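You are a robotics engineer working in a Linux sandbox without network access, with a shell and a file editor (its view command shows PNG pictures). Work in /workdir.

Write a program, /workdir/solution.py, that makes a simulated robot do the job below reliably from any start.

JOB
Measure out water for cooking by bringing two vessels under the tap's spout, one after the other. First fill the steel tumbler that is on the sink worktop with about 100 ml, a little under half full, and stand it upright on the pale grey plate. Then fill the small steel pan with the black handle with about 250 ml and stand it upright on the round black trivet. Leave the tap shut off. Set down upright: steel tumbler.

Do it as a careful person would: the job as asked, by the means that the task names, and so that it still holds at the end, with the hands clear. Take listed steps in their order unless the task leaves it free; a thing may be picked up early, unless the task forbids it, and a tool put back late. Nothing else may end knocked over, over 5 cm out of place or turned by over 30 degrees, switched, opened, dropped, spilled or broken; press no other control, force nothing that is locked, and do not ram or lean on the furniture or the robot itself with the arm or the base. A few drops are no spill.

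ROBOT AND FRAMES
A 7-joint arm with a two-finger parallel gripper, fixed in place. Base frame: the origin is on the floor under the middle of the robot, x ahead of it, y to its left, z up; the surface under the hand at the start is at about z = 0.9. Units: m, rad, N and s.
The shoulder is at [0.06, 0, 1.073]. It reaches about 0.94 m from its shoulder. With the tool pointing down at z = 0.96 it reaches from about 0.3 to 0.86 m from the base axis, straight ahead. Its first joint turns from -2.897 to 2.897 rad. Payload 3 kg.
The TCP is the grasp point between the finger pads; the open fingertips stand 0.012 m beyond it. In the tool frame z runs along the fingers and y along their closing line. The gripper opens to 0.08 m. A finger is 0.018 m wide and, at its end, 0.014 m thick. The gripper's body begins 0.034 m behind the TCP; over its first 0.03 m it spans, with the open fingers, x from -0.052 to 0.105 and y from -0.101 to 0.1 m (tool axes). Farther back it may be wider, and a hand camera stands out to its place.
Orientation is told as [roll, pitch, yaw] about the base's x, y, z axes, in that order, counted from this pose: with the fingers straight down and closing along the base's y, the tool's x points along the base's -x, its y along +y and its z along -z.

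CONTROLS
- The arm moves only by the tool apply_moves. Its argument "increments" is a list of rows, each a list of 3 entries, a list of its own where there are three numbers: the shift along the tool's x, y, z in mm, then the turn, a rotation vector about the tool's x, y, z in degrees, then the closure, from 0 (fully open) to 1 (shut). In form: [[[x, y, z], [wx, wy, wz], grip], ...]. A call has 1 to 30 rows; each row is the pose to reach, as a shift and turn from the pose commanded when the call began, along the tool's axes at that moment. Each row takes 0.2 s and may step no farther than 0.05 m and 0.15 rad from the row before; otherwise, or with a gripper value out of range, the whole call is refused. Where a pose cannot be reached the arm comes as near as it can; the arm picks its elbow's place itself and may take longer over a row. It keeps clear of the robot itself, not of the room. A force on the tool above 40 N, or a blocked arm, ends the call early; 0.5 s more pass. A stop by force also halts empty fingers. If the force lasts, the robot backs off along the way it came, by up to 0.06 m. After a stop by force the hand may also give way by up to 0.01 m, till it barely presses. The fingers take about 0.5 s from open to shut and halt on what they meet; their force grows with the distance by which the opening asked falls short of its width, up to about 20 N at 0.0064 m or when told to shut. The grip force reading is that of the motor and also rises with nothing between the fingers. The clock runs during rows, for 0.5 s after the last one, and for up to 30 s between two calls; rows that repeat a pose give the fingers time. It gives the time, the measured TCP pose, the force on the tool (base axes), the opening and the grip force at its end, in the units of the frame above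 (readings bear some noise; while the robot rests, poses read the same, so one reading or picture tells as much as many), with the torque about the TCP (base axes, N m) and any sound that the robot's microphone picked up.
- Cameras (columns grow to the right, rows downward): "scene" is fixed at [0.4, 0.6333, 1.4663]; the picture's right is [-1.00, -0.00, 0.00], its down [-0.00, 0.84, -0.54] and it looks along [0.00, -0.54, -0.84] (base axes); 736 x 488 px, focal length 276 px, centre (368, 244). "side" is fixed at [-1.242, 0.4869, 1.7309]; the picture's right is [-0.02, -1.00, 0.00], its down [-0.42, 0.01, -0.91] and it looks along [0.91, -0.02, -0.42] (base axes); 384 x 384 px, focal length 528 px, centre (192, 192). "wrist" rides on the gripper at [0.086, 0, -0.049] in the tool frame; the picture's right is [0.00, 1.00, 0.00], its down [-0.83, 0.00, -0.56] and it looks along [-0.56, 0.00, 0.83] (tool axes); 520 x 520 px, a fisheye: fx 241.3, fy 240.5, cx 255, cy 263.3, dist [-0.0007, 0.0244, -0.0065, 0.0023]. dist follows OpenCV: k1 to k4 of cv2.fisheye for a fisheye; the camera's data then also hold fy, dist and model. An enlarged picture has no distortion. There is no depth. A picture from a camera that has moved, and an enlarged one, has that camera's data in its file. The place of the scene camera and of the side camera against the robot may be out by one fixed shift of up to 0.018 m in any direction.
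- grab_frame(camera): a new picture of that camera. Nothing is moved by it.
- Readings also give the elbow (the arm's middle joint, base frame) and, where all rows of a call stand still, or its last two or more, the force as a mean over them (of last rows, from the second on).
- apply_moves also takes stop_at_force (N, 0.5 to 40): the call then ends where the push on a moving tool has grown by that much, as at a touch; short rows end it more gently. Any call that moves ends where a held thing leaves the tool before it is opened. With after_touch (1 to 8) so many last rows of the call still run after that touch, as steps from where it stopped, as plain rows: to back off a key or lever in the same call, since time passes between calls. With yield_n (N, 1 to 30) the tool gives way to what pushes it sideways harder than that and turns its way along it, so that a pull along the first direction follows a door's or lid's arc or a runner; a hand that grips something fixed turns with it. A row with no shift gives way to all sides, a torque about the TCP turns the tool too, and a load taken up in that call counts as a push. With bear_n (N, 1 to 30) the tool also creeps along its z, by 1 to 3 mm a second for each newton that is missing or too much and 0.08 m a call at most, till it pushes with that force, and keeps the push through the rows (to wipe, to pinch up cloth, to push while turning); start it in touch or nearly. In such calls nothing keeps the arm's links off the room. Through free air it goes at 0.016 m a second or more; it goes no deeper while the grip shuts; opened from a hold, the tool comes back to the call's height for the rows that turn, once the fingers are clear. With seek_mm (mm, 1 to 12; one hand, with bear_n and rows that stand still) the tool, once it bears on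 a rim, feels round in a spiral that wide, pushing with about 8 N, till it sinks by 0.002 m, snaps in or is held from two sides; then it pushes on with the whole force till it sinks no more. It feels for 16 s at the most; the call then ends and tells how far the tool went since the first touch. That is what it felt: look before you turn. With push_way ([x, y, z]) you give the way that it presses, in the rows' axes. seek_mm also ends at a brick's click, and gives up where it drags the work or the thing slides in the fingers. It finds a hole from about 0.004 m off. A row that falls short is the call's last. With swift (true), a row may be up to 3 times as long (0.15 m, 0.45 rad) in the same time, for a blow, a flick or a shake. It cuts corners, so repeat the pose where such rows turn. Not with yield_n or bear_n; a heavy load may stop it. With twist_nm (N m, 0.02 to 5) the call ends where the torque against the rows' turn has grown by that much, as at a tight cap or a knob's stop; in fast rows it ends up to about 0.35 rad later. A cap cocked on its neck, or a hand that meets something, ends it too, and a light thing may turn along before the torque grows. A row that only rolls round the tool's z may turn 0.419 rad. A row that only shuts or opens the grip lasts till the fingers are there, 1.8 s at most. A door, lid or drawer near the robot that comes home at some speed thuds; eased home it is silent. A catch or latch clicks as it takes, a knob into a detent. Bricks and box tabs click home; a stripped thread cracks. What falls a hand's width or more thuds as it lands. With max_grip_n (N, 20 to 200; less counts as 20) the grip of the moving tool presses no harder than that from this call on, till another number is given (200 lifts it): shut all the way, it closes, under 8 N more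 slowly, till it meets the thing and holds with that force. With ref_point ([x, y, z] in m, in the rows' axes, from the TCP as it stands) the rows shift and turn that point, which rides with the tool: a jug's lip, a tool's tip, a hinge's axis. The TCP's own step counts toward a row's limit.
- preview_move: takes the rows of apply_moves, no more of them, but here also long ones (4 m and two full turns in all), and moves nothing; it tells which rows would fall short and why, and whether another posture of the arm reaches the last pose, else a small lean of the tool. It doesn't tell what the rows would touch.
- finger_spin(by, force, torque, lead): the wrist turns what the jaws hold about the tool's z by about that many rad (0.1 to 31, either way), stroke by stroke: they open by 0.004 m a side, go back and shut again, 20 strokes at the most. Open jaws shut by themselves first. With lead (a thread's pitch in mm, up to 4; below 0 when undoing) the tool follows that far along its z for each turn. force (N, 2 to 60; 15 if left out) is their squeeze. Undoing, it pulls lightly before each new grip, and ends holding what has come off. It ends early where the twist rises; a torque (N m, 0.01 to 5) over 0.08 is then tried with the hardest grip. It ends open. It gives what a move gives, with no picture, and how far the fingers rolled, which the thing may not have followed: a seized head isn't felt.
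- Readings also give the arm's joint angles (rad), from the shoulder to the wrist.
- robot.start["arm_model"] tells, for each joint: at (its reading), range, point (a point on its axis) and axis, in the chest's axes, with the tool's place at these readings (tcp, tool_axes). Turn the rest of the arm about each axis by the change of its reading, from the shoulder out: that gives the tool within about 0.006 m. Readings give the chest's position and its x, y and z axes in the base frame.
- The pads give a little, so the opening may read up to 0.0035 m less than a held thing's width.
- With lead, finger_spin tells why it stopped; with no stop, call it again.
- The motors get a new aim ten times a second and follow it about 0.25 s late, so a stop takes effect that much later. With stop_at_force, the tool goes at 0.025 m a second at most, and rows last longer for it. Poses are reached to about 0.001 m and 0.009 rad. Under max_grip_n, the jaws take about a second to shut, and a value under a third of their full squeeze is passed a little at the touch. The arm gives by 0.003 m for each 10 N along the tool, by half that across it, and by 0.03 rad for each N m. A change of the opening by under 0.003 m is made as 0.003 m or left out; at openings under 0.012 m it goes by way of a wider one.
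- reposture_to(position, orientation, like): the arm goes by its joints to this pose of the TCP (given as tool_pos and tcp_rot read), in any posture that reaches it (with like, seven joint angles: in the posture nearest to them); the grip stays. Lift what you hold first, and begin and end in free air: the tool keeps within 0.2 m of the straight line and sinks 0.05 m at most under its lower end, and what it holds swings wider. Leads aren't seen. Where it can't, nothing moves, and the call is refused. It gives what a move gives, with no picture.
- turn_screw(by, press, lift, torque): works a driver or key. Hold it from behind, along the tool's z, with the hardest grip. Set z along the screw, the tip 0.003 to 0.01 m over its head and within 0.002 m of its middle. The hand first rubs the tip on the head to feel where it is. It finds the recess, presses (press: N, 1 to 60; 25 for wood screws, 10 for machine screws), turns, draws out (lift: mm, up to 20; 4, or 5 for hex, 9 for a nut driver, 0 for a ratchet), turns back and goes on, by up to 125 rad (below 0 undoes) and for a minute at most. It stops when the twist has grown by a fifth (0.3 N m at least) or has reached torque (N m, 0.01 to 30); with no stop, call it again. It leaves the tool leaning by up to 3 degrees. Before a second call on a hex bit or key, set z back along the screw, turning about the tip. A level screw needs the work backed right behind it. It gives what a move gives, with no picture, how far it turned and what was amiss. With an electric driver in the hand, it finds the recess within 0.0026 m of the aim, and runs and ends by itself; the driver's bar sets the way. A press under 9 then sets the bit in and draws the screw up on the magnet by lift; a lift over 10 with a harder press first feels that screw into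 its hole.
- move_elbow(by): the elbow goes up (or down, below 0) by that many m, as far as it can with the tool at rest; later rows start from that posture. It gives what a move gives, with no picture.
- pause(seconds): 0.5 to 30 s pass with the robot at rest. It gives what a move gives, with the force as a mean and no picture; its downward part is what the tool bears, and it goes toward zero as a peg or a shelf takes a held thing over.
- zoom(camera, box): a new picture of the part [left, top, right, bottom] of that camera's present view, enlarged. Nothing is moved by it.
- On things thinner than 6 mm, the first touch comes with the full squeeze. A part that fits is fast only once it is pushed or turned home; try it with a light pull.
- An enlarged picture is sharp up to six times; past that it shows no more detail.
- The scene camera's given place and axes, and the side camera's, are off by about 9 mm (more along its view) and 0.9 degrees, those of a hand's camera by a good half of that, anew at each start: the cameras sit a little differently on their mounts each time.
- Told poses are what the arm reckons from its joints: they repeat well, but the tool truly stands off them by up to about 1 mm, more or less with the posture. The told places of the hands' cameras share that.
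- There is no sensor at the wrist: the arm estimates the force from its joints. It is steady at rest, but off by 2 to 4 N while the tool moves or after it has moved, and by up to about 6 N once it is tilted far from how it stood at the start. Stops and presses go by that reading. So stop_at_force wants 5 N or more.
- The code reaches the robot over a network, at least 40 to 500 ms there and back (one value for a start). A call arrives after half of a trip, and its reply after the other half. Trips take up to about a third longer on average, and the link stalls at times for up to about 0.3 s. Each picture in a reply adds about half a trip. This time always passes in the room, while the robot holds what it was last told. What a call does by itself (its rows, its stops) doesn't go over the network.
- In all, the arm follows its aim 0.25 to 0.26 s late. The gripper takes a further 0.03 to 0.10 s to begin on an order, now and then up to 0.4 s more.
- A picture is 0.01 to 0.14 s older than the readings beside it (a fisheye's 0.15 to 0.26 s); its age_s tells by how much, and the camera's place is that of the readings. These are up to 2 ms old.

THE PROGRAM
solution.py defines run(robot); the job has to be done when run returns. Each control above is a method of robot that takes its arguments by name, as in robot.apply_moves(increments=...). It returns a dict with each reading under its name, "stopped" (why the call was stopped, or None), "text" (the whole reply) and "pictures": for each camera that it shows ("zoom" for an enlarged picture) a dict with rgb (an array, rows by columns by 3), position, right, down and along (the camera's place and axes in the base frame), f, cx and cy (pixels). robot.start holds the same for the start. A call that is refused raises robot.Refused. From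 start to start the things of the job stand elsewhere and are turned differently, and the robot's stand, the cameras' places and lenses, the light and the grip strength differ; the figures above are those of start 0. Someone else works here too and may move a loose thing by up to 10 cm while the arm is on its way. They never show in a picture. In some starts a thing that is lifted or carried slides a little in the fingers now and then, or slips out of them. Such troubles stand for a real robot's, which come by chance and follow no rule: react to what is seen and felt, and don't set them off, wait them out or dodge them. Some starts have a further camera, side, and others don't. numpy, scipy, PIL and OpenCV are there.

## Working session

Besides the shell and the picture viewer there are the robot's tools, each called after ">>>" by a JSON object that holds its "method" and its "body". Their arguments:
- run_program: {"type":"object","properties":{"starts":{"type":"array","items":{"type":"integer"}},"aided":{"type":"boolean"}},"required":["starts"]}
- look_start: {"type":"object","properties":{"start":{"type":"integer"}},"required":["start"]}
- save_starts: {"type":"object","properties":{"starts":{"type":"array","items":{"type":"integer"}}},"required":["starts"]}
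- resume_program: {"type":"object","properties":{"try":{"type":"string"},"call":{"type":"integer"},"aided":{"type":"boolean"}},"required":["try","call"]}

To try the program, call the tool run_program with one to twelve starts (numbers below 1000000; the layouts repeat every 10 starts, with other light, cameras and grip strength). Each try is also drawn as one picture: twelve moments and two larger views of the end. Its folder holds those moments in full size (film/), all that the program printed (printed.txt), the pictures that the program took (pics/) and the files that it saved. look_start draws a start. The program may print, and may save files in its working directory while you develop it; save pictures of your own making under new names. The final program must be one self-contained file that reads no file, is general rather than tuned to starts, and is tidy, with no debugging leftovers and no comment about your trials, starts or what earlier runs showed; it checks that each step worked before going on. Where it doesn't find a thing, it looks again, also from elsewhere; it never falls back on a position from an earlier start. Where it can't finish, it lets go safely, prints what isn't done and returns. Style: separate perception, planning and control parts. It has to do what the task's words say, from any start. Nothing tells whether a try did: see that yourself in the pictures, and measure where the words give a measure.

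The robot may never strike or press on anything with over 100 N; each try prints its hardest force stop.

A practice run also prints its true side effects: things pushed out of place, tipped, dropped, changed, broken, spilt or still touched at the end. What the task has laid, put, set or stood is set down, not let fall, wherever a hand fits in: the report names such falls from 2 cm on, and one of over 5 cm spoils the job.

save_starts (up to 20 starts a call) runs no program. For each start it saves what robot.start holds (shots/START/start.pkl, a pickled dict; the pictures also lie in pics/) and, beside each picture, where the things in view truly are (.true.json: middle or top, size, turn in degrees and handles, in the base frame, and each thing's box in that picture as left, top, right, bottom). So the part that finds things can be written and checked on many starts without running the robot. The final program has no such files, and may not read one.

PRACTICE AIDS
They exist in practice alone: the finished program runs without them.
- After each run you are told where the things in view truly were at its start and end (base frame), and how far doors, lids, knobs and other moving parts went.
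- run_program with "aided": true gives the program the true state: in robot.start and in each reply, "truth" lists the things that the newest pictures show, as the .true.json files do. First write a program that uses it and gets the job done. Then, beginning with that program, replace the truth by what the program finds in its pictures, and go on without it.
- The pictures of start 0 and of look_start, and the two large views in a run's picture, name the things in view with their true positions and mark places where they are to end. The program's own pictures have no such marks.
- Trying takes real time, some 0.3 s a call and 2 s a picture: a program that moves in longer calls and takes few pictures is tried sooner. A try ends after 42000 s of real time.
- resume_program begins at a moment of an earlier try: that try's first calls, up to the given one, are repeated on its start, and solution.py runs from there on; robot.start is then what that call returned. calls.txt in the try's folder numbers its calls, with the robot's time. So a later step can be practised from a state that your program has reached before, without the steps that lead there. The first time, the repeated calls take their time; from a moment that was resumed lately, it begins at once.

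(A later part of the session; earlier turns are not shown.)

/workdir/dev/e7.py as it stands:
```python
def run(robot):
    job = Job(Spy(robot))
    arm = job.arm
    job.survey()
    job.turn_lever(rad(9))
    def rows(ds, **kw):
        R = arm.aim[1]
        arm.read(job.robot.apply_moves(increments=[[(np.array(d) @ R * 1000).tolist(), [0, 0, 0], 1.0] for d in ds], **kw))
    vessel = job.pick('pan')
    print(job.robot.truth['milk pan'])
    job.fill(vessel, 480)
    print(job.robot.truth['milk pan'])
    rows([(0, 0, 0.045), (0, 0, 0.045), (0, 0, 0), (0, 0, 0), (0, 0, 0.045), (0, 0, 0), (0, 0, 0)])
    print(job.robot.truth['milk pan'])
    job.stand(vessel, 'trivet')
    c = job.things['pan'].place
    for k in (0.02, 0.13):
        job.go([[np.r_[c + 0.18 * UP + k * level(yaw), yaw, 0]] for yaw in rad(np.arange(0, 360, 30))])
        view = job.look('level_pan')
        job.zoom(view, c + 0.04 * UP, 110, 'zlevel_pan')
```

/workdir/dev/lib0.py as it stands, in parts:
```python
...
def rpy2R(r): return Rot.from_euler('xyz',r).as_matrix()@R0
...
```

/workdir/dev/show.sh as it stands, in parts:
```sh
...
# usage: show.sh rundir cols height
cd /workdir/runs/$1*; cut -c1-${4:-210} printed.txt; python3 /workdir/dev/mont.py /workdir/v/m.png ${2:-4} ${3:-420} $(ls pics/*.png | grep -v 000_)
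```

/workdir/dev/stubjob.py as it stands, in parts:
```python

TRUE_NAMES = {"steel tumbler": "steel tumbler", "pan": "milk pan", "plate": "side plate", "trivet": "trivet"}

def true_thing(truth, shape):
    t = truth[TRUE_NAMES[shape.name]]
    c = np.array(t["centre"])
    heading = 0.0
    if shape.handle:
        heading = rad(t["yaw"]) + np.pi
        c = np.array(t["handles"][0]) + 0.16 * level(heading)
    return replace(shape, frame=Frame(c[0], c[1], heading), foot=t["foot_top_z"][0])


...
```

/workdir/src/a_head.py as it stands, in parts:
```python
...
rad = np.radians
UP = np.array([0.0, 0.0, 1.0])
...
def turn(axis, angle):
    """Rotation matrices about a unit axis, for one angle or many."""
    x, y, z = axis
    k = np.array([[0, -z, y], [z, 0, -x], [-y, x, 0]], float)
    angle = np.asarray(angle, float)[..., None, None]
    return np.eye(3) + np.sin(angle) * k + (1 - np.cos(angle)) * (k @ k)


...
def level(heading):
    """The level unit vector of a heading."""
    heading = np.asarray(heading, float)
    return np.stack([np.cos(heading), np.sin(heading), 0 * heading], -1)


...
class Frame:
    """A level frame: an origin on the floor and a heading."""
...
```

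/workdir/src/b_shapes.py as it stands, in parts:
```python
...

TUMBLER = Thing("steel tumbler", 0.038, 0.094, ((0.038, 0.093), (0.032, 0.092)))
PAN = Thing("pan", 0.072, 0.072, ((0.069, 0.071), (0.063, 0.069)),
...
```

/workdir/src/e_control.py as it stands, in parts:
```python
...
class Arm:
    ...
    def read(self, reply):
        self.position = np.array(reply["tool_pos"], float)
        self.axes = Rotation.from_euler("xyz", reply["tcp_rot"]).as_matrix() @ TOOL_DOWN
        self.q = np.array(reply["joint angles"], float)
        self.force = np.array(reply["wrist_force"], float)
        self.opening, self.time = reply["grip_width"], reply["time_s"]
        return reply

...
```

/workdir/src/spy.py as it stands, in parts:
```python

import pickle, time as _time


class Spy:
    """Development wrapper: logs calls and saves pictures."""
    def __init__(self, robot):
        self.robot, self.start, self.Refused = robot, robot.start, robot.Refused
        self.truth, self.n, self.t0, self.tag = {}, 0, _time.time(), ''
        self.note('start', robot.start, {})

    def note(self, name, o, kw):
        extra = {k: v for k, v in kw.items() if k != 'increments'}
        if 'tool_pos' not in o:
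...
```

```bash
cd /workdir; python3 - <<'E'
s=open('src/spy.py').read()
s=s.replace("import pickle, time as _time\n","import pickle, time as _time, builtins\n_log = open('log.txt', 'w')\n\n\ndef print(*a, **k):\n    builtins.print(*a, file=_log, flush=True)\n")
open('src/spy.py','w').write(s)
E
cat > dev/data.py <<'E'
import pickle,glob,time,sys
from lib0 import rpy2R
exec(open('/workdir/src/a_head.py').read()); exec(open('/workdir/src/b_shapes.py').read())
TAPS={1:(0.788,-0.189,0),3:(0.788,-0.239,0),7:(0.788,-0.239,0),9:(0.788,-0.239,0),0:(0.838,-0.238,45),2:(0.838,-0.238,45),5:(0.838,-0.238,45),4:(0.838,-0.188,45),8:(0.888,-0.188,45),6:(0.888,-0.238,45)}
def truesink(s):
    u,v,y=TAPS[s%10]; o=turn(UP,rad(y))@[u,v,0]; return Frame(o[0],o[1],rad(y))
TRUE_NAMES = {"steel tumbler": "steel tumbler", "pan": "milk pan", "plate": "side plate", "trivet": "trivet"}
def true_thing(truth, shape):
    t = truth[TRUE_NAMES[shape.name]]
    c = np.array(t["centre"]); heading = 0.0
    if shape.handle:
        heading = rad(t["yaw"]) + np.pi
        c = np.array(t["handles"][0]) + 0.16 * level(heading)
    return replace(shape, frame=Frame(c[0], c[1], heading), foot=t["foot_top_z"][0])
def load(run):
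    out=[]
    for f in sorted(glob.glob(f'/workdir/runs/{run}/p[0-9]*.pkl')):
        d=pickle.load(open(f,'rb')); d['axes']=rpy2R(d['tcp_rot']); d['file']=f; out.append(d)
    return out
def tagged(ds,tag,cam='wrist'): return [d for d in ds if d['tag'].startswith(tag) and cam in d['pictures']]
def sheet(ims,cols,name,H=None):
    if H: ims=[cv2.resize(i,(int(i.shape[1]*H/i.shape[0]),H),interpolation=cv2.INTER_AREA) for i in ims]
    W=max(i.shape[1] for i in ims); HH=max(i.shape[0] for i in ims)
    ims=[np.pad(i,((0,HH-i.shape[0]),(0,W-i.shape[1]),(0,0))) for i in ims]
    while len(ims)%cols: ims.append(np.zeros_like(ims[0]))
    cv2.imwrite('/workdir/v/'+name,np.vstack([np.hstack(ims[i:i+cols]) for i in range(0,len(ims),cols)])[...,::-1])
E
cd dev; python3 - <<'E'
exec(open('data.py').read())
ims=[]
for tag in ('survey1','hover_steel','near_steel'):
    for s in range(20,30):
        ims.append(tagged(load(f'017_start{s}'),tag)[0]['pictures']['wrist']['rgb'])
sheet(ims,5,'m.png',330)
E
```

```text
(no output)
```

View /workdir/v/m.png

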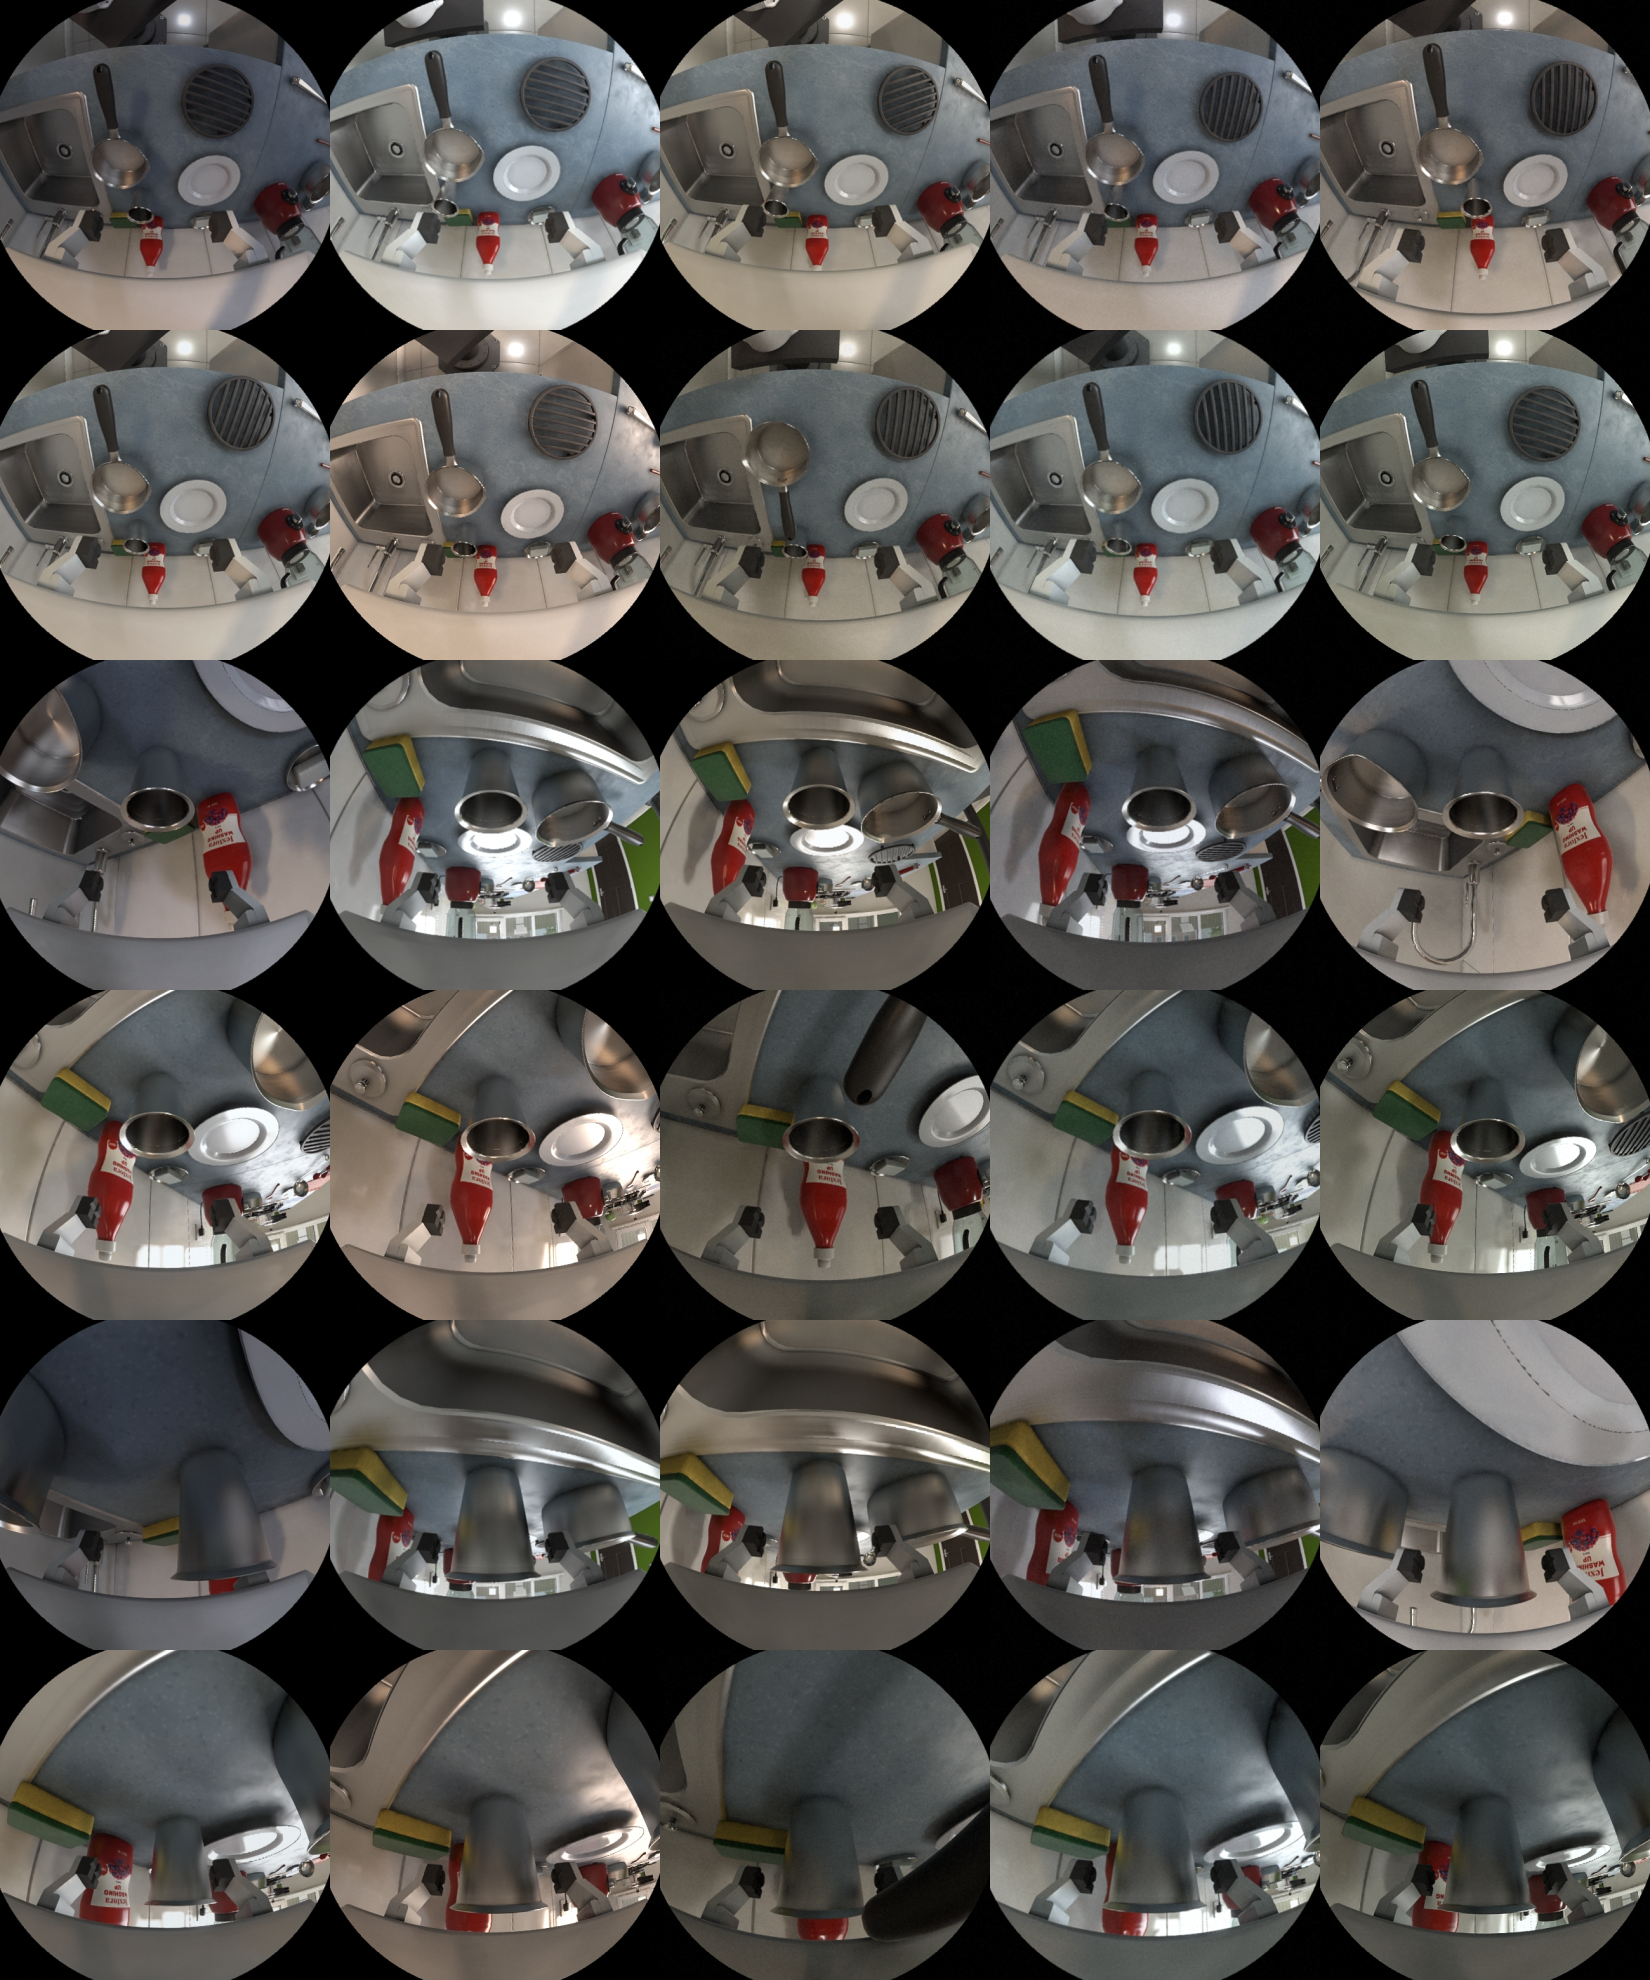

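```bash
cd /workdir; ls; ls src dev runs; cat src/a_head.py src/b_shapes.py
```

```text
dev
pics
runs
shots
solution.py
src
start0
v
dev:
data.py
e1.py
e2.py
e3.py
e4.py
e5.py
e6.py
e7.py
e8.py
fake.py
fk.sh
g1.py
g2.py
g3.py
k1.py
k2.py
k3.py
kin0.py
kin1.py
lib0.py
ls.py
mont.py
p0_head.py
rect.py
room0.py
see0.py
show.sh
stubjob.py
t1.py
t2.py

runs:
002_start1
003_start1
004_start1
005_start1
006_start1
007_start0
007_start1
008_start0
008_start1
009_start0
010_start0
011_start1
012_start0
013_start0
014_start0
015_start0
016_start0
017_start20
017_start21
017_start22
017_start23
017_start24
017_start25
017_start26
017_start27
017_start28
017_start29

src:
a_head.py
b_shapes.py
d_plan.py
e_control.py
spy.py
stub.py
"""Measure water from the tap into a tumbler and a pan.

The tap is opened to a thin stream. Each vessel is held under it, weighed by
the arm while it fills, and stood on its place. Then the tap is shut.

Parts: geometry, the things' shapes, perception, planning, control, the job.
A pose is [x, y, z, yaw, lean]: the hand is turned by yaw about the vertical,
and its fingers lean from straight down toward that heading.
"""
from dataclasses import dataclass, field, replace

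import cv2
import numpy as np
from scipy.optimize import least_squares
from scipy.spatial.transform import Rotation


class Trouble(Exception):
    """A step of the job cannot be done."""


class Dropped(Trouble):
    """The vessel has left the fingers."""


# ---------------------------------------------------------------- geometry

rad = np.radians
UP = np.array([0.0, 0.0, 1.0])
TOOL_DOWN = np.diag([-1.0, 1.0, -1.0])


def turn(axis, angle):
    """Rotation matrices about a unit axis, for one angle or many."""
    x, y, z = axis
    k = np.array([[0, -z, y], [z, 0, -x], [-y, x, 0]], float)
    angle = np.asarray(angle, float)[..., None, None]
    return np.eye(3) + np.sin(angle) * k + (1 - np.cos(angle)) * (k @ k)


def wrap(angle):
    return (angle + np.pi) % (2 * np.pi) - np.pi


def level(heading):
    """The level unit vector of a heading."""
    heading = np.asarray(heading, float)
    return np.stack([np.cos(heading), np.sin(heading), 0 * heading], -1)


def length(vectors):
    return np.linalg.norm(vectors, axis=-1)


def shifted(poses, by):
    return poses + np.r_[by, 0, 0]


def tool_axes(poses):
    poses = np.asarray(poses, float)
    return turn(UP, poses[..., 3]) @ turn((0, -1, 0), poses[..., 4]) @ TOOL_DOWN


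class Frame:
    """A level frame: an origin on the floor and a heading."""

    def __init__(self, x, y, heading):
        self.origin = np.array([x, y, 0.0])
        self.heading = heading
        self.axes = turn(UP, heading)

    def out(self, points):
        return np.asarray(points, float) @ self.axes.T + self.origin

    def into(self, points):
        return (np.asarray(points, float) - self.origin) @ self.axes

    def pose(self, point, yaw, lean):
        """The pose at a point of this frame, with its angles in degrees."""
        return np.r_[self.out(point), self.heading + rad(yaw), rad(lean)]


# ------------------------------------------------------- the things' shapes

# The sink's frame has its origin under the tap's column, x toward the back
# wall and y to the left. A box is (low corner, high corner, corner radius).
TOP = 0.9
BACK_WALL, FRONT_EDGE, SIDE_WALL = 0.057, -0.548, -0.303
FLANGE = ((-0.458, -0.243), (0.04, 0.243), 0.015)
BASIN = ((-0.422, -0.205), (-0.06, 0.205), 0.04)
BASIN_FLOOR = 0.72
OUTLET = np.array([-0.19, 0.0, 1.11])
SPOUT = [(0, 0, TOP)] + [(0.095 * (np.cos(a) - 1), 0, 1.162 + 0.095 * np.sin(a))
                         for a in np.linspace(0, np.pi, 7)] + [(-0.19, 0, 1.118)]
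LEVER_HUB = np.array([0.0, -0.065, 0.952])
LEVER_ARM = 0.086                # from the hub to where the lever is held
LEVER_WIDTH = 0.012
TOWEL_RAIL = ((0.0, 0.33, 1.44), (0.0, 0.69, 1.44))
ROBOT_POLE = ((-0.169, 0.179, 0.7), (-0.169, 0.179, 1.55), (0.0, 0.2, 1.55))


@dataclass
class Thing:
    """A round thing on the worktop. Heights count from its foot; its frame
    heads the way from its handle, if it has one, to its middle."""
    name: str
    radius: float
    height: float
    rings: tuple = ()            # (radius, height) of its circular edges
    floor: float = 0.0           # height at which other things stand on it
    handle: tuple = ()           # (reach, height, half width) along the handle
    foot: float = TOP
    frame: Frame = field(default=None)

    @property
    def place(self):
        return self.frame.origin + self.foot * UP


TUMBLER = Thing("steel tumbler", 0.038, 0.094, ((0.038, 0.093), (0.032, 0.092)))
PAN = Thing("pan", 0.072, 0.072, ((0.069, 0.071), (0.063, 0.069)),
            handle=((0.095, 0.063, 0.012), (0.205, 0.085, 0.015)))
PLATE = Thing("plate", 0.098, 0.022, ((0.098, 0.021),), floor=0.005)
TRIVET = Thing("trivet", 0.09, 0.018, ((0.09, 0.018),), floor=0.018)
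```

```bash
cd /workdir; cat src/d_plan.py src/e_control.py
```

```text
# ---------------------------------------------------------------- planning

# Spheres (x, y, z, radius) in the tool's frame round the hand and its camera.
HAND_SPHERES = (
    [(0, 0, z, 0.052) for z in (-0.245, -0.2, -0.16)]
    + [(0, 0, -0.125, 0.048), (-0.012, -0.065, -0.122, 0.026), (0.012, -0.065, -0.122, 0.026)]
    + [(0, y, z, r) for y in np.linspace(-0.082, 0.082, 7)
       for z, r in ((-0.054, 0.023), (-0.082, 0.028))]
    + [(-0.036, 0, -0.07, 0.022), (-0.036, 0, -0.09, 0.022)]
    + [(0.05, 0, -0.088, 0.014), (0.07, 0, -0.076, 0.014), (0.093, 0, -0.06, 0.021)])


class Kinematics:
    """The arm's chain, for many postures at once."""

    def __init__(self, start):
        model, chest = start["arm_model"], np.array(start["chest position"])
        self.rest = np.array(model["at"])
        self.low, self.high = np.array(model["range"]).T
        self.points = np.array(model["point"]) + chest
        self.axes = np.array(model["axis"]) / length(model["axis"])[:, None]
        self.tcp = np.array(model["tcp"]) + chest
        self.tool = Rotation.from_matrix(np.array(model["tool_axes"]).T).as_matrix()

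    def forward(self, q):
        """TCP, tool axes, and each joint's point and axis."""
        rot, shift = np.tile(np.eye(3), (len(q), 1, 1)), np.zeros((len(q), 3))
        points, axes = [], []
        for j, (point, axis) in enumerate(zip(self.points, self.axes)):
            points.append(rot @ point + shift)
            axes.append(rot @ axis)
            rot = rot @ turn(axis, q[:, j] - self.rest[j])
            shift = points[-1] - rot @ point
        return (rot @ self.tcp + shift, rot @ self.tool,
                np.stack(points, 1), np.stack(axes, 1))

    def follow(self, q, poses):
        """The least change of joints that reaches the poses, as the arm
        itself picks it, and how far each stays short."""
        goal = tool_axes(poses)
        for _ in range(3):
            tcp, tool, points, axes = self.forward(q)
            twist = np.cross(tool, goal, axis=1).sum(2) / 2
            error = np.concatenate([poses[:, :3] - tcp, 0.3 * twist], 1)
            jac = np.concatenate([np.cross(axes, tcp[:, None] - points), 0.3 * axes], 2)
            square = jac.transpose(0, 2, 1) @ jac + 2e-5 * np.eye(6)
            step = (jac @ np.linalg.solve(square, error[..., None]))[..., 0]
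            step /= np.maximum(1, np.abs(step).max(1) / 0.4)[:, None]
            q = np.clip(q + step, self.low, self.high)
        return q, length(error)

    def upright(self, q, pose):
        """The posture for the same pose with the elbow straight up."""
        q = q[None].copy()
        for _ in range(30):
            q[0, 2] -= np.clip(q[0, 2], -0.15, 0.15)
            q, _ = self.follow(q, pose[None])
        return q[0]

    def spheres(self, q, on_tool):
        """Centres and radii of spheres round the elbow, forearm and wrist,
        followed by those that ride on the tool."""
        tcp, tool, points, axes = self.forward(q)
        wrist, along, across = points[:, 4], axes[:, 4], axes[:, 5]
        motor = tcp - 0.207 * tool[:, :, 2]
        links = [(points[:, 3], 0.09), (points[:, 2], 0.075), ((wrist + motor) / 2, 0.054)]
        links += [(wrist - back * along + side * across, r) for back, side, r in (
            (0.3, 0, 0.065), (0.22, 0, 0.063), (0.17, 0.045, 0.05), (0.115, 0.08, 0.042),
            (0.06, 0.085, 0.045), (0, 0.08, 0.056), (0, 0.04, 0.056), (0, -0.005, 0.056))]
        centres = np.concatenate([np.stack([c for c, _ in links], 1),
                                  tcp[:, None] + on_tool[:, :3] @ tool.transpose(0, 2, 1)], 1)
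        return centres, np.r_[[r for _, r in links], on_tool[:, 3]]


def finger_spheres(opening):
    return [(0, side * (opening / 2 + y), z, 0.01) for side in (-1, 1)
            for y, z in ((0.007, 0.003), (0.012, -0.012), (0.017, -0.026))]


def load_spheres(vessel, pose):
    """Spheres in the tool's frame round a vessel that is held at this pose."""
    if vessel.handle:
        spheres = [(*(0.036 * level(a) + 0.036 * UP), 0.039) for a in rad(np.arange(0, 360, 45))]
        spheres += [(-reach, 0, z, r) for reach, z, r in np.linspace(*vessel.handle, 5)]
    else:
        spheres = [(0, 0, 0.03, 0.035), (0, 0, 0.066, 0.04)]
    spheres = np.array(spheres)
    centres = vessel.frame.out(spheres[:, :3]) + vessel.foot * UP
    return np.c_[(centres - pose[:3]) @ tool_axes(pose), spheres[:, 3]]


class Room:
    """What there is to keep clear of: walls, worktop, rods and round things."""

    def __init__(self, sink, things, without=()):
        self.sink = sink
        self.things = [thing for thing in things if thing.name not in without]
        chains = {
            "spout": (sink.out(SPOUT), 0.014),
            "column": (sink.out([(0, 0, TOP), (0, 0, 0.975)]), 0.025),
            "hub": (sink.out([(0, 0, LEVER_HUB[2]), LEVER_HUB]), 0.018),
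            "lever": (sink.out([LEVER_HUB, LEVER_HUB + 0.1 * UP]), 0.015),
            "stream": (sink.out([OUTLET, OUTLET - 0.4 * UP]), 0.005),
            "rail": (sink.out(TOWEL_RAIL), 0.02),
            "pole": (np.array(ROBOT_POLE), 0.03)}
        for thing in self.things:
            if thing.handle:
                ends = [(-reach, 0, thing.foot + z) for reach, z, _ in thing.handle]
                chains[thing.name] = (thing.frame.out(ends), thing.handle[-1][2])
        rods = [(a, b - a, r) for name, (chain, r) in chains.items() if name not in without
                for a, b in zip(chain, chain[1:])]
        self.starts, self.spans, self.radii = map(np.array, zip(*rods))

    def distances(self, points):
        """Each point's distance to the surfaces, the rods and the things."""
        u, v, z = np.moveaxis(self.sink.into(points), -1, 0)
        (u0, v0), (u1, v1), _ = BASIN
        inside = np.maximum(np.minimum.reduce([u - u0, u1 - u, v - v0, v1 - v]), 0)
        top = np.where(inside > 0, np.hypot(inside, np.maximum(z - TOP, 0)), z - TOP)
        surfaces = np.minimum.reduce([top, z - BASIN_FLOOR, BACK_WALL - u, v - SIDE_WALL])
        along = points @ self.spans.T - (self.starts * self.spans).sum(1)
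        share = np.clip(along / length(self.spans) ** 2, 0, 1)
        square = ((points ** 2).sum(-1)[..., None] - 2 * points @ self.starts.T
                  + length(self.starts) ** 2
                  - 2 * share * along + (share * length(self.spans)) ** 2)
        rods = (np.sqrt(np.maximum(square, 0)) - self.radii).min(-1)
        things = np.ones_like(z)
        for thing in self.things:
            out = length(points[..., :2] - thing.place[:2]) - thing.radius
            up = z - thing.foot - thing.height
            things = np.minimum(things, np.where((out > 0) & (up > 0), np.hypot(out, up),
                                                 np.maximum(out, up)))
        return np.stack([surfaces, rods, things])


class Planner:
    """Picks among ways of doing a step, and bends the route that leads there,
    by playing the arm's motion through."""

    ROUTE_STEPS, LEG_STEPS = 24, 3
    TOUCH = -0.006               # the spheres are a little larger than the arm

    def __init__(self, kinematics):
        self.kinematics = kinematics
        self.random = np.random.default_rng(0)

    def routes(self, here, goals, bends):
        t = np.linspace(0, 1, self.ROUTE_STEPS + 1)[1:, None]
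        return (here + t * (goals[:, None] - here)
                + 3 * t * (1 - t) * ((1 - t) * bends[:, :1] + t * bends[:, 1:]))

    def play(self, q, paths, room, hand, load):
        """The joints at the end, the cost and the least clearance of paths."""
        kin, on_tool = self.kinematics, np.concatenate([hand, load])
        cost, least = np.zeros(len(q)), np.ones(len(q))
        self.log = []  # DEV
        for poses in paths.swapaxes(0, 1):
            before = q
            q, short = kin.follow(q, poses)
            centres, radii = kin.spheres(q, on_tool)
            gaps = room.distances(centres) - radii
            margins = np.minimum(q - kin.low, kin.high - q)
            travel = length(q - before)
            sideways = q[:, 2]  # DEV
            cost += (8 * np.exp(-np.maximum(gaps, -0.05) / 0.011).sum((0, 2))
                     + 5 * np.exp(-margins / 0.06).sum(1) + 2 * travel + 20 * travel ** 2
                     + (q[:, 2] / 0.9) ** 4 + 2000 * short)
            least = np.minimum(least, gaps[..., :len(radii) - len(load)].min((0, 2)))
            least[short > 0.003] = -1
            self.log.append((gaps[..., :len(radii) - len(load)], sideways))  # DEV
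        self.logs.append(self.log)  # DEV
        return q, cost, least

    def best(self, q, here, options, rooms, hand, load):
        """The route to the first pose of the best option, and that option.
        The first room holds for the route, the second for the option."""
        options = np.array(options)
        options[..., 3] += (here[3] + wrap(options[:, :1, 3] - here[3]) - options[:, :1, 3])
        unwound = options.copy()
        unwound[..., 3] -= 2 * np.pi * np.sign(options[:, :1, 3] - here[3])
        options = np.concatenate([options, unwound[np.abs(options[:, 0, 3] - here[3]) > 1.2]])
        spread = np.array([0.1, 0.1, 0.07, 0.6, 0.0 if len(load) else 0.5])
        inward = -level(np.arctan2(here[1], here[0]))
        seeds = [np.r_[by, 0, 0] for by in (0 * UP, 0.12 * UP, 0.06 * UP + 0.15 * inward)]
        plain = len(options) * len(seeds)
        picks = np.arange(plain + 200) % len(options)
        bends = np.array(seeds)[np.arange(plain + 200) // len(options) % 3, None].repeat(2, 1)
        bends[plain:] += self.random.normal(size=(200, 2, 5)) * spread
        for scale in (0.7, 0.5, 0.3, 0.2, 0.0):
            self.logs = []  # DEV
            routes = self.routes(here, options[picks, 0], bends)
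            ends, cost, least = self.play(np.tile(q, (len(picks), 1)), routes, rooms[0], hand, load)
            if options.shape[1] > 1:
                legs = [np.linspace(a, b, self.LEG_STEPS + 1)[1:] for a, b in
                        zip(options[picks].swapaxes(0, 1), options[picks].swapaxes(0, 1)[1:])]
                ends, more, less = self.play(ends, np.concatenate(legs).swapaxes(0, 1),
                                             rooms[1], hand, load)
                cost, least = cost + 2 * more, np.minimum(least, less)
            cost += 10 * ends[:, 2] ** 2 + 1000 * (least < self.TOUCH)
            order = np.argsort(cost)
            first, route, option = order[0], routes[order[0]], options[picks[order[0]]]
            kept = np.resize(order[:10], 120)
            picks, bends = picks[kept], bends[kept]
            picks[90:] = np.clip(picks[90:] + self.random.integers(-4, 5, 30), 0, len(options) - 1)
            bends[10:] += self.random.normal(size=(110, 2, 5)) * spread * scale
        G = np.array([g[:, first] for l in self.logs for g, _ in l]); S = np.array([w[first] for l in self.logs for _, w in l])  # DEV
        print('   plan cost %.1f clear %.3f' % (cost[first], least[first]), 'at', [int(i) for i in np.unravel_index(G.argmin(), G.shape)], 'swivel %.2f end %.2f' % (np.abs(S).max(), S[-1]), np.round(option[-1, :3], 3), np.round(np.degrees(option[-1, 3:])), np.round(ends[first], 2))  # DEV
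        if least[first] < self.TOUCH:
            raise Trouble("no clear way for the arm")
        return route, option


def lever_grips(sink, angle):
    """Ways to take the lever: from the front and right, under the spout's arch."""
    point = LEVER_HUB + LEVER_ARM * np.array([-np.sin(angle), 0, np.cos(angle)])
    grips = [sink.pose(point, yaw, lean) for yaw in (25, 30, 35, 40) for lean in (65, 70, 75, 80)]
    return [[shifted(grip, -0.06 * tool_axes(grip)[:, 2]), grip] for grip in grips]


def vessel_grips(vessel):
    """Ways to take a vessel, from a hover over it. The pan is taken by the
    root of its handle, which then bears on the back of the hand; the tumbler
    from the side, under its lip."""
    if vessel.handle:
        grip = vessel.frame.pose((-0.135, 0, vessel.foot + 0.049), 180, 0)
        return [[shifted(grip, 0.14 * UP), shifted(grip, 0.05 * UP), grip]]
    options = []
    for yaw in np.arctan2(vessel.place[1], vessel.place[0]) + rad(np.arange(-90, 91, 10)):
        grip = np.r_[vessel.place + 0.075 * UP - 0.003 * level(yaw), yaw, rad(25)]
        behind = shifted(grip, -0.025 * level(yaw))
        options.append([shifted(behind, 0.1 * UP), behind, grip])
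    return options


def fill_poses(sink, vessel):
    """Ways to bring a held vessel under the outlet: beside it, then under it."""
    options = []
    for heading in np.arange(-60, 61, 10):
        ahead = level(rad(heading))
        for height in (0.94, 0.97):
            if vessel.handle:
                point, yaw, lean = OUTLET - 0.155 * ahead, heading + 180, -8
            else:
                point, yaw, lean = OUTLET - 0.011 * ahead, heading, 50
            under = sink.pose((*point[:2], height), yaw, lean)
            back = 0.085 if vessel.handle else 0.06
            options.append([shifted(under, -back * sink.axes @ ahead), under])
    return options


def stand_poses(vessel, support):
    """Ways to stand a held vessel on the middle of its support, from a hover."""
    options = []
    for heading in np.arctan2(support.place[1], support.place[0]) + rad(np.arange(-120, 121, 10)):
        stood = replace(vessel, frame=Frame(*support.place[:2], heading),
                        foot=support.foot + support.floor)
        if vessel.handle:
            pose = stood.frame.pose((-0.135, 0, stood.foot + 0.049), 180, -2)
        else:
            pose = stood.frame.pose((-0.003, 0, stood.foot + 0.075), 0, 25)
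        options.append([shifted(pose, 0.05 * UP), pose])
    return options


# ----------------------------------------------------------------- control

class Arm:
    """Moves the tool and keeps the latest readings."""

    ROW_TIME, MOST_ROWS = 0.2, 26

    def __init__(self, robot):
        self.robot = robot
        self.read(robot.start)
        self.pose = np.r_[self.position, robot.start["tcp_rot"][2], 0.0]
        self.closure = float(np.clip(1 - self.opening / 0.08, 0, 1))
        self.aim = self.position, self.axes

    def read(self, reply):
        self.position = np.array(reply["tool_pos"], float)
        self.axes = Rotation.from_euler("xyz", reply["tcp_rot"]).as_matrix() @ TOOL_DOWN
        self.q = np.array(reply["joint angles"], float)
        self.force = np.array(reply["wrist_force"], float)
        self.opening, self.time = reply["grip_width"], reply["time_s"]
        return reply

    def send(self, positions, axes, **how):
        """Run rows through these places of the tool. Tells why they stopped."""
        origin, basis = self.aim
        shifts = (positions - origin) @ basis * 1000
        turns = Rotation.from_matrix(basis.T @ axes).as_rotvec(degrees=True)
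        lead = int(max(length(shifts[0]) / 45, length(turns[0]) / 7.5)) + 1
        shifts, turns = ([*np.linspace(0, rows[0], lead + 1)[1:], *rows[1:]]
                         for rows in (shifts, turns))
        rows = [[s.tolist(), t.tolist(), self.closure] for s, t in zip(shifts, turns)]
        stopped = self.read(self.robot.apply_moves(increments=rows, **how))["stopped"]
        self.aim = (self.position, self.axes) if stopped else (positions[-1], axes[-1])
        return stopped

    def move(self, path, speed=0.2, **how):
        """Go through the poses, easing in and out. Tells whether it got there."""
        path = np.concatenate([[self.pose], np.reshape(path, (-1, 5))])
        path[:, 3] = np.unwrap(path[:, 3])
        steps = np.diff(path, axis=0)
        times = np.maximum(length(steps[:, :3]) / speed, length(steps[:, 3:]) / 0.6)
        times = np.r_[0, np.cumsum(times + 1e-6)]
        calls = int(np.ceil(times[-1] / self.ROW_TIME / (self.MOST_ROWS - 2)))
        for begin in np.arange(calls) * times[-1] / calls:
            count = int(np.ceil(times[-1] / calls / self.ROW_TIME)) + 2
            ramp = np.minimum(np.minimum(np.arange(count) + 1, count - np.arange(count)), 3)
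            when = begin + np.cumsum(ramp) / ramp.sum() * times[-1] / calls
            poses = np.stack([np.interp(when, times, part) for part in path.T], 1)
            stopped = self.send(poses[:, :3], tool_axes(poses), **how)
            misses = (length(poses[:, :3] - self.position)
                      + 0.1 * length(length(tool_axes(poses) - self.axes)))
            self.aim = self.position, self.axes
            if stopped or misses[-1] > 0.012:
                self.pose = np.r_[self.position, poses[misses.argmin(), 3:]]
                return False
            self.pose = poses[-1]
        return True

    def reposture(self, q):
        """Take another posture for the same pose."""
        x, y, z, yaw, lean = self.pose.tolist()
        self.read(self.robot.reposture_to(position=[x, y, z], like=q.tolist(),
                                          orientation=[0.0, -lean, wrap(yaw)]))
        self.aim = self.position, self.axes

    def grip(self, opening):
        """Set the fingers, and tell the opening that they come to."""
        self.closure = 1 - opening / 0.08
        self.send(self.aim[0][None], self.aim[1][None])
        return self.opening

    def swing(self, hub, axis, angle):
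        """Turn the tool's aim slowly about a line."""
        count = int(abs(angle) / 0.025) + 1
        turns = turn(axis, np.linspace(0, angle, count + 1)[1:])
        self.send(hub + turns @ (self.aim[0] - hub), turns @ self.aim[1])

    def relax(self):
        """Take the place where the tool stands as its pose."""
        self.pose = np.r_[self.position, self.pose[3:]]

    def wait(self, seconds):
        self.read(self.robot.pause(seconds=seconds))

    def picture(self):
        return View(self.robot.grab_frame(camera="wrist")["pictures"]["wrist"], self.axes)
```

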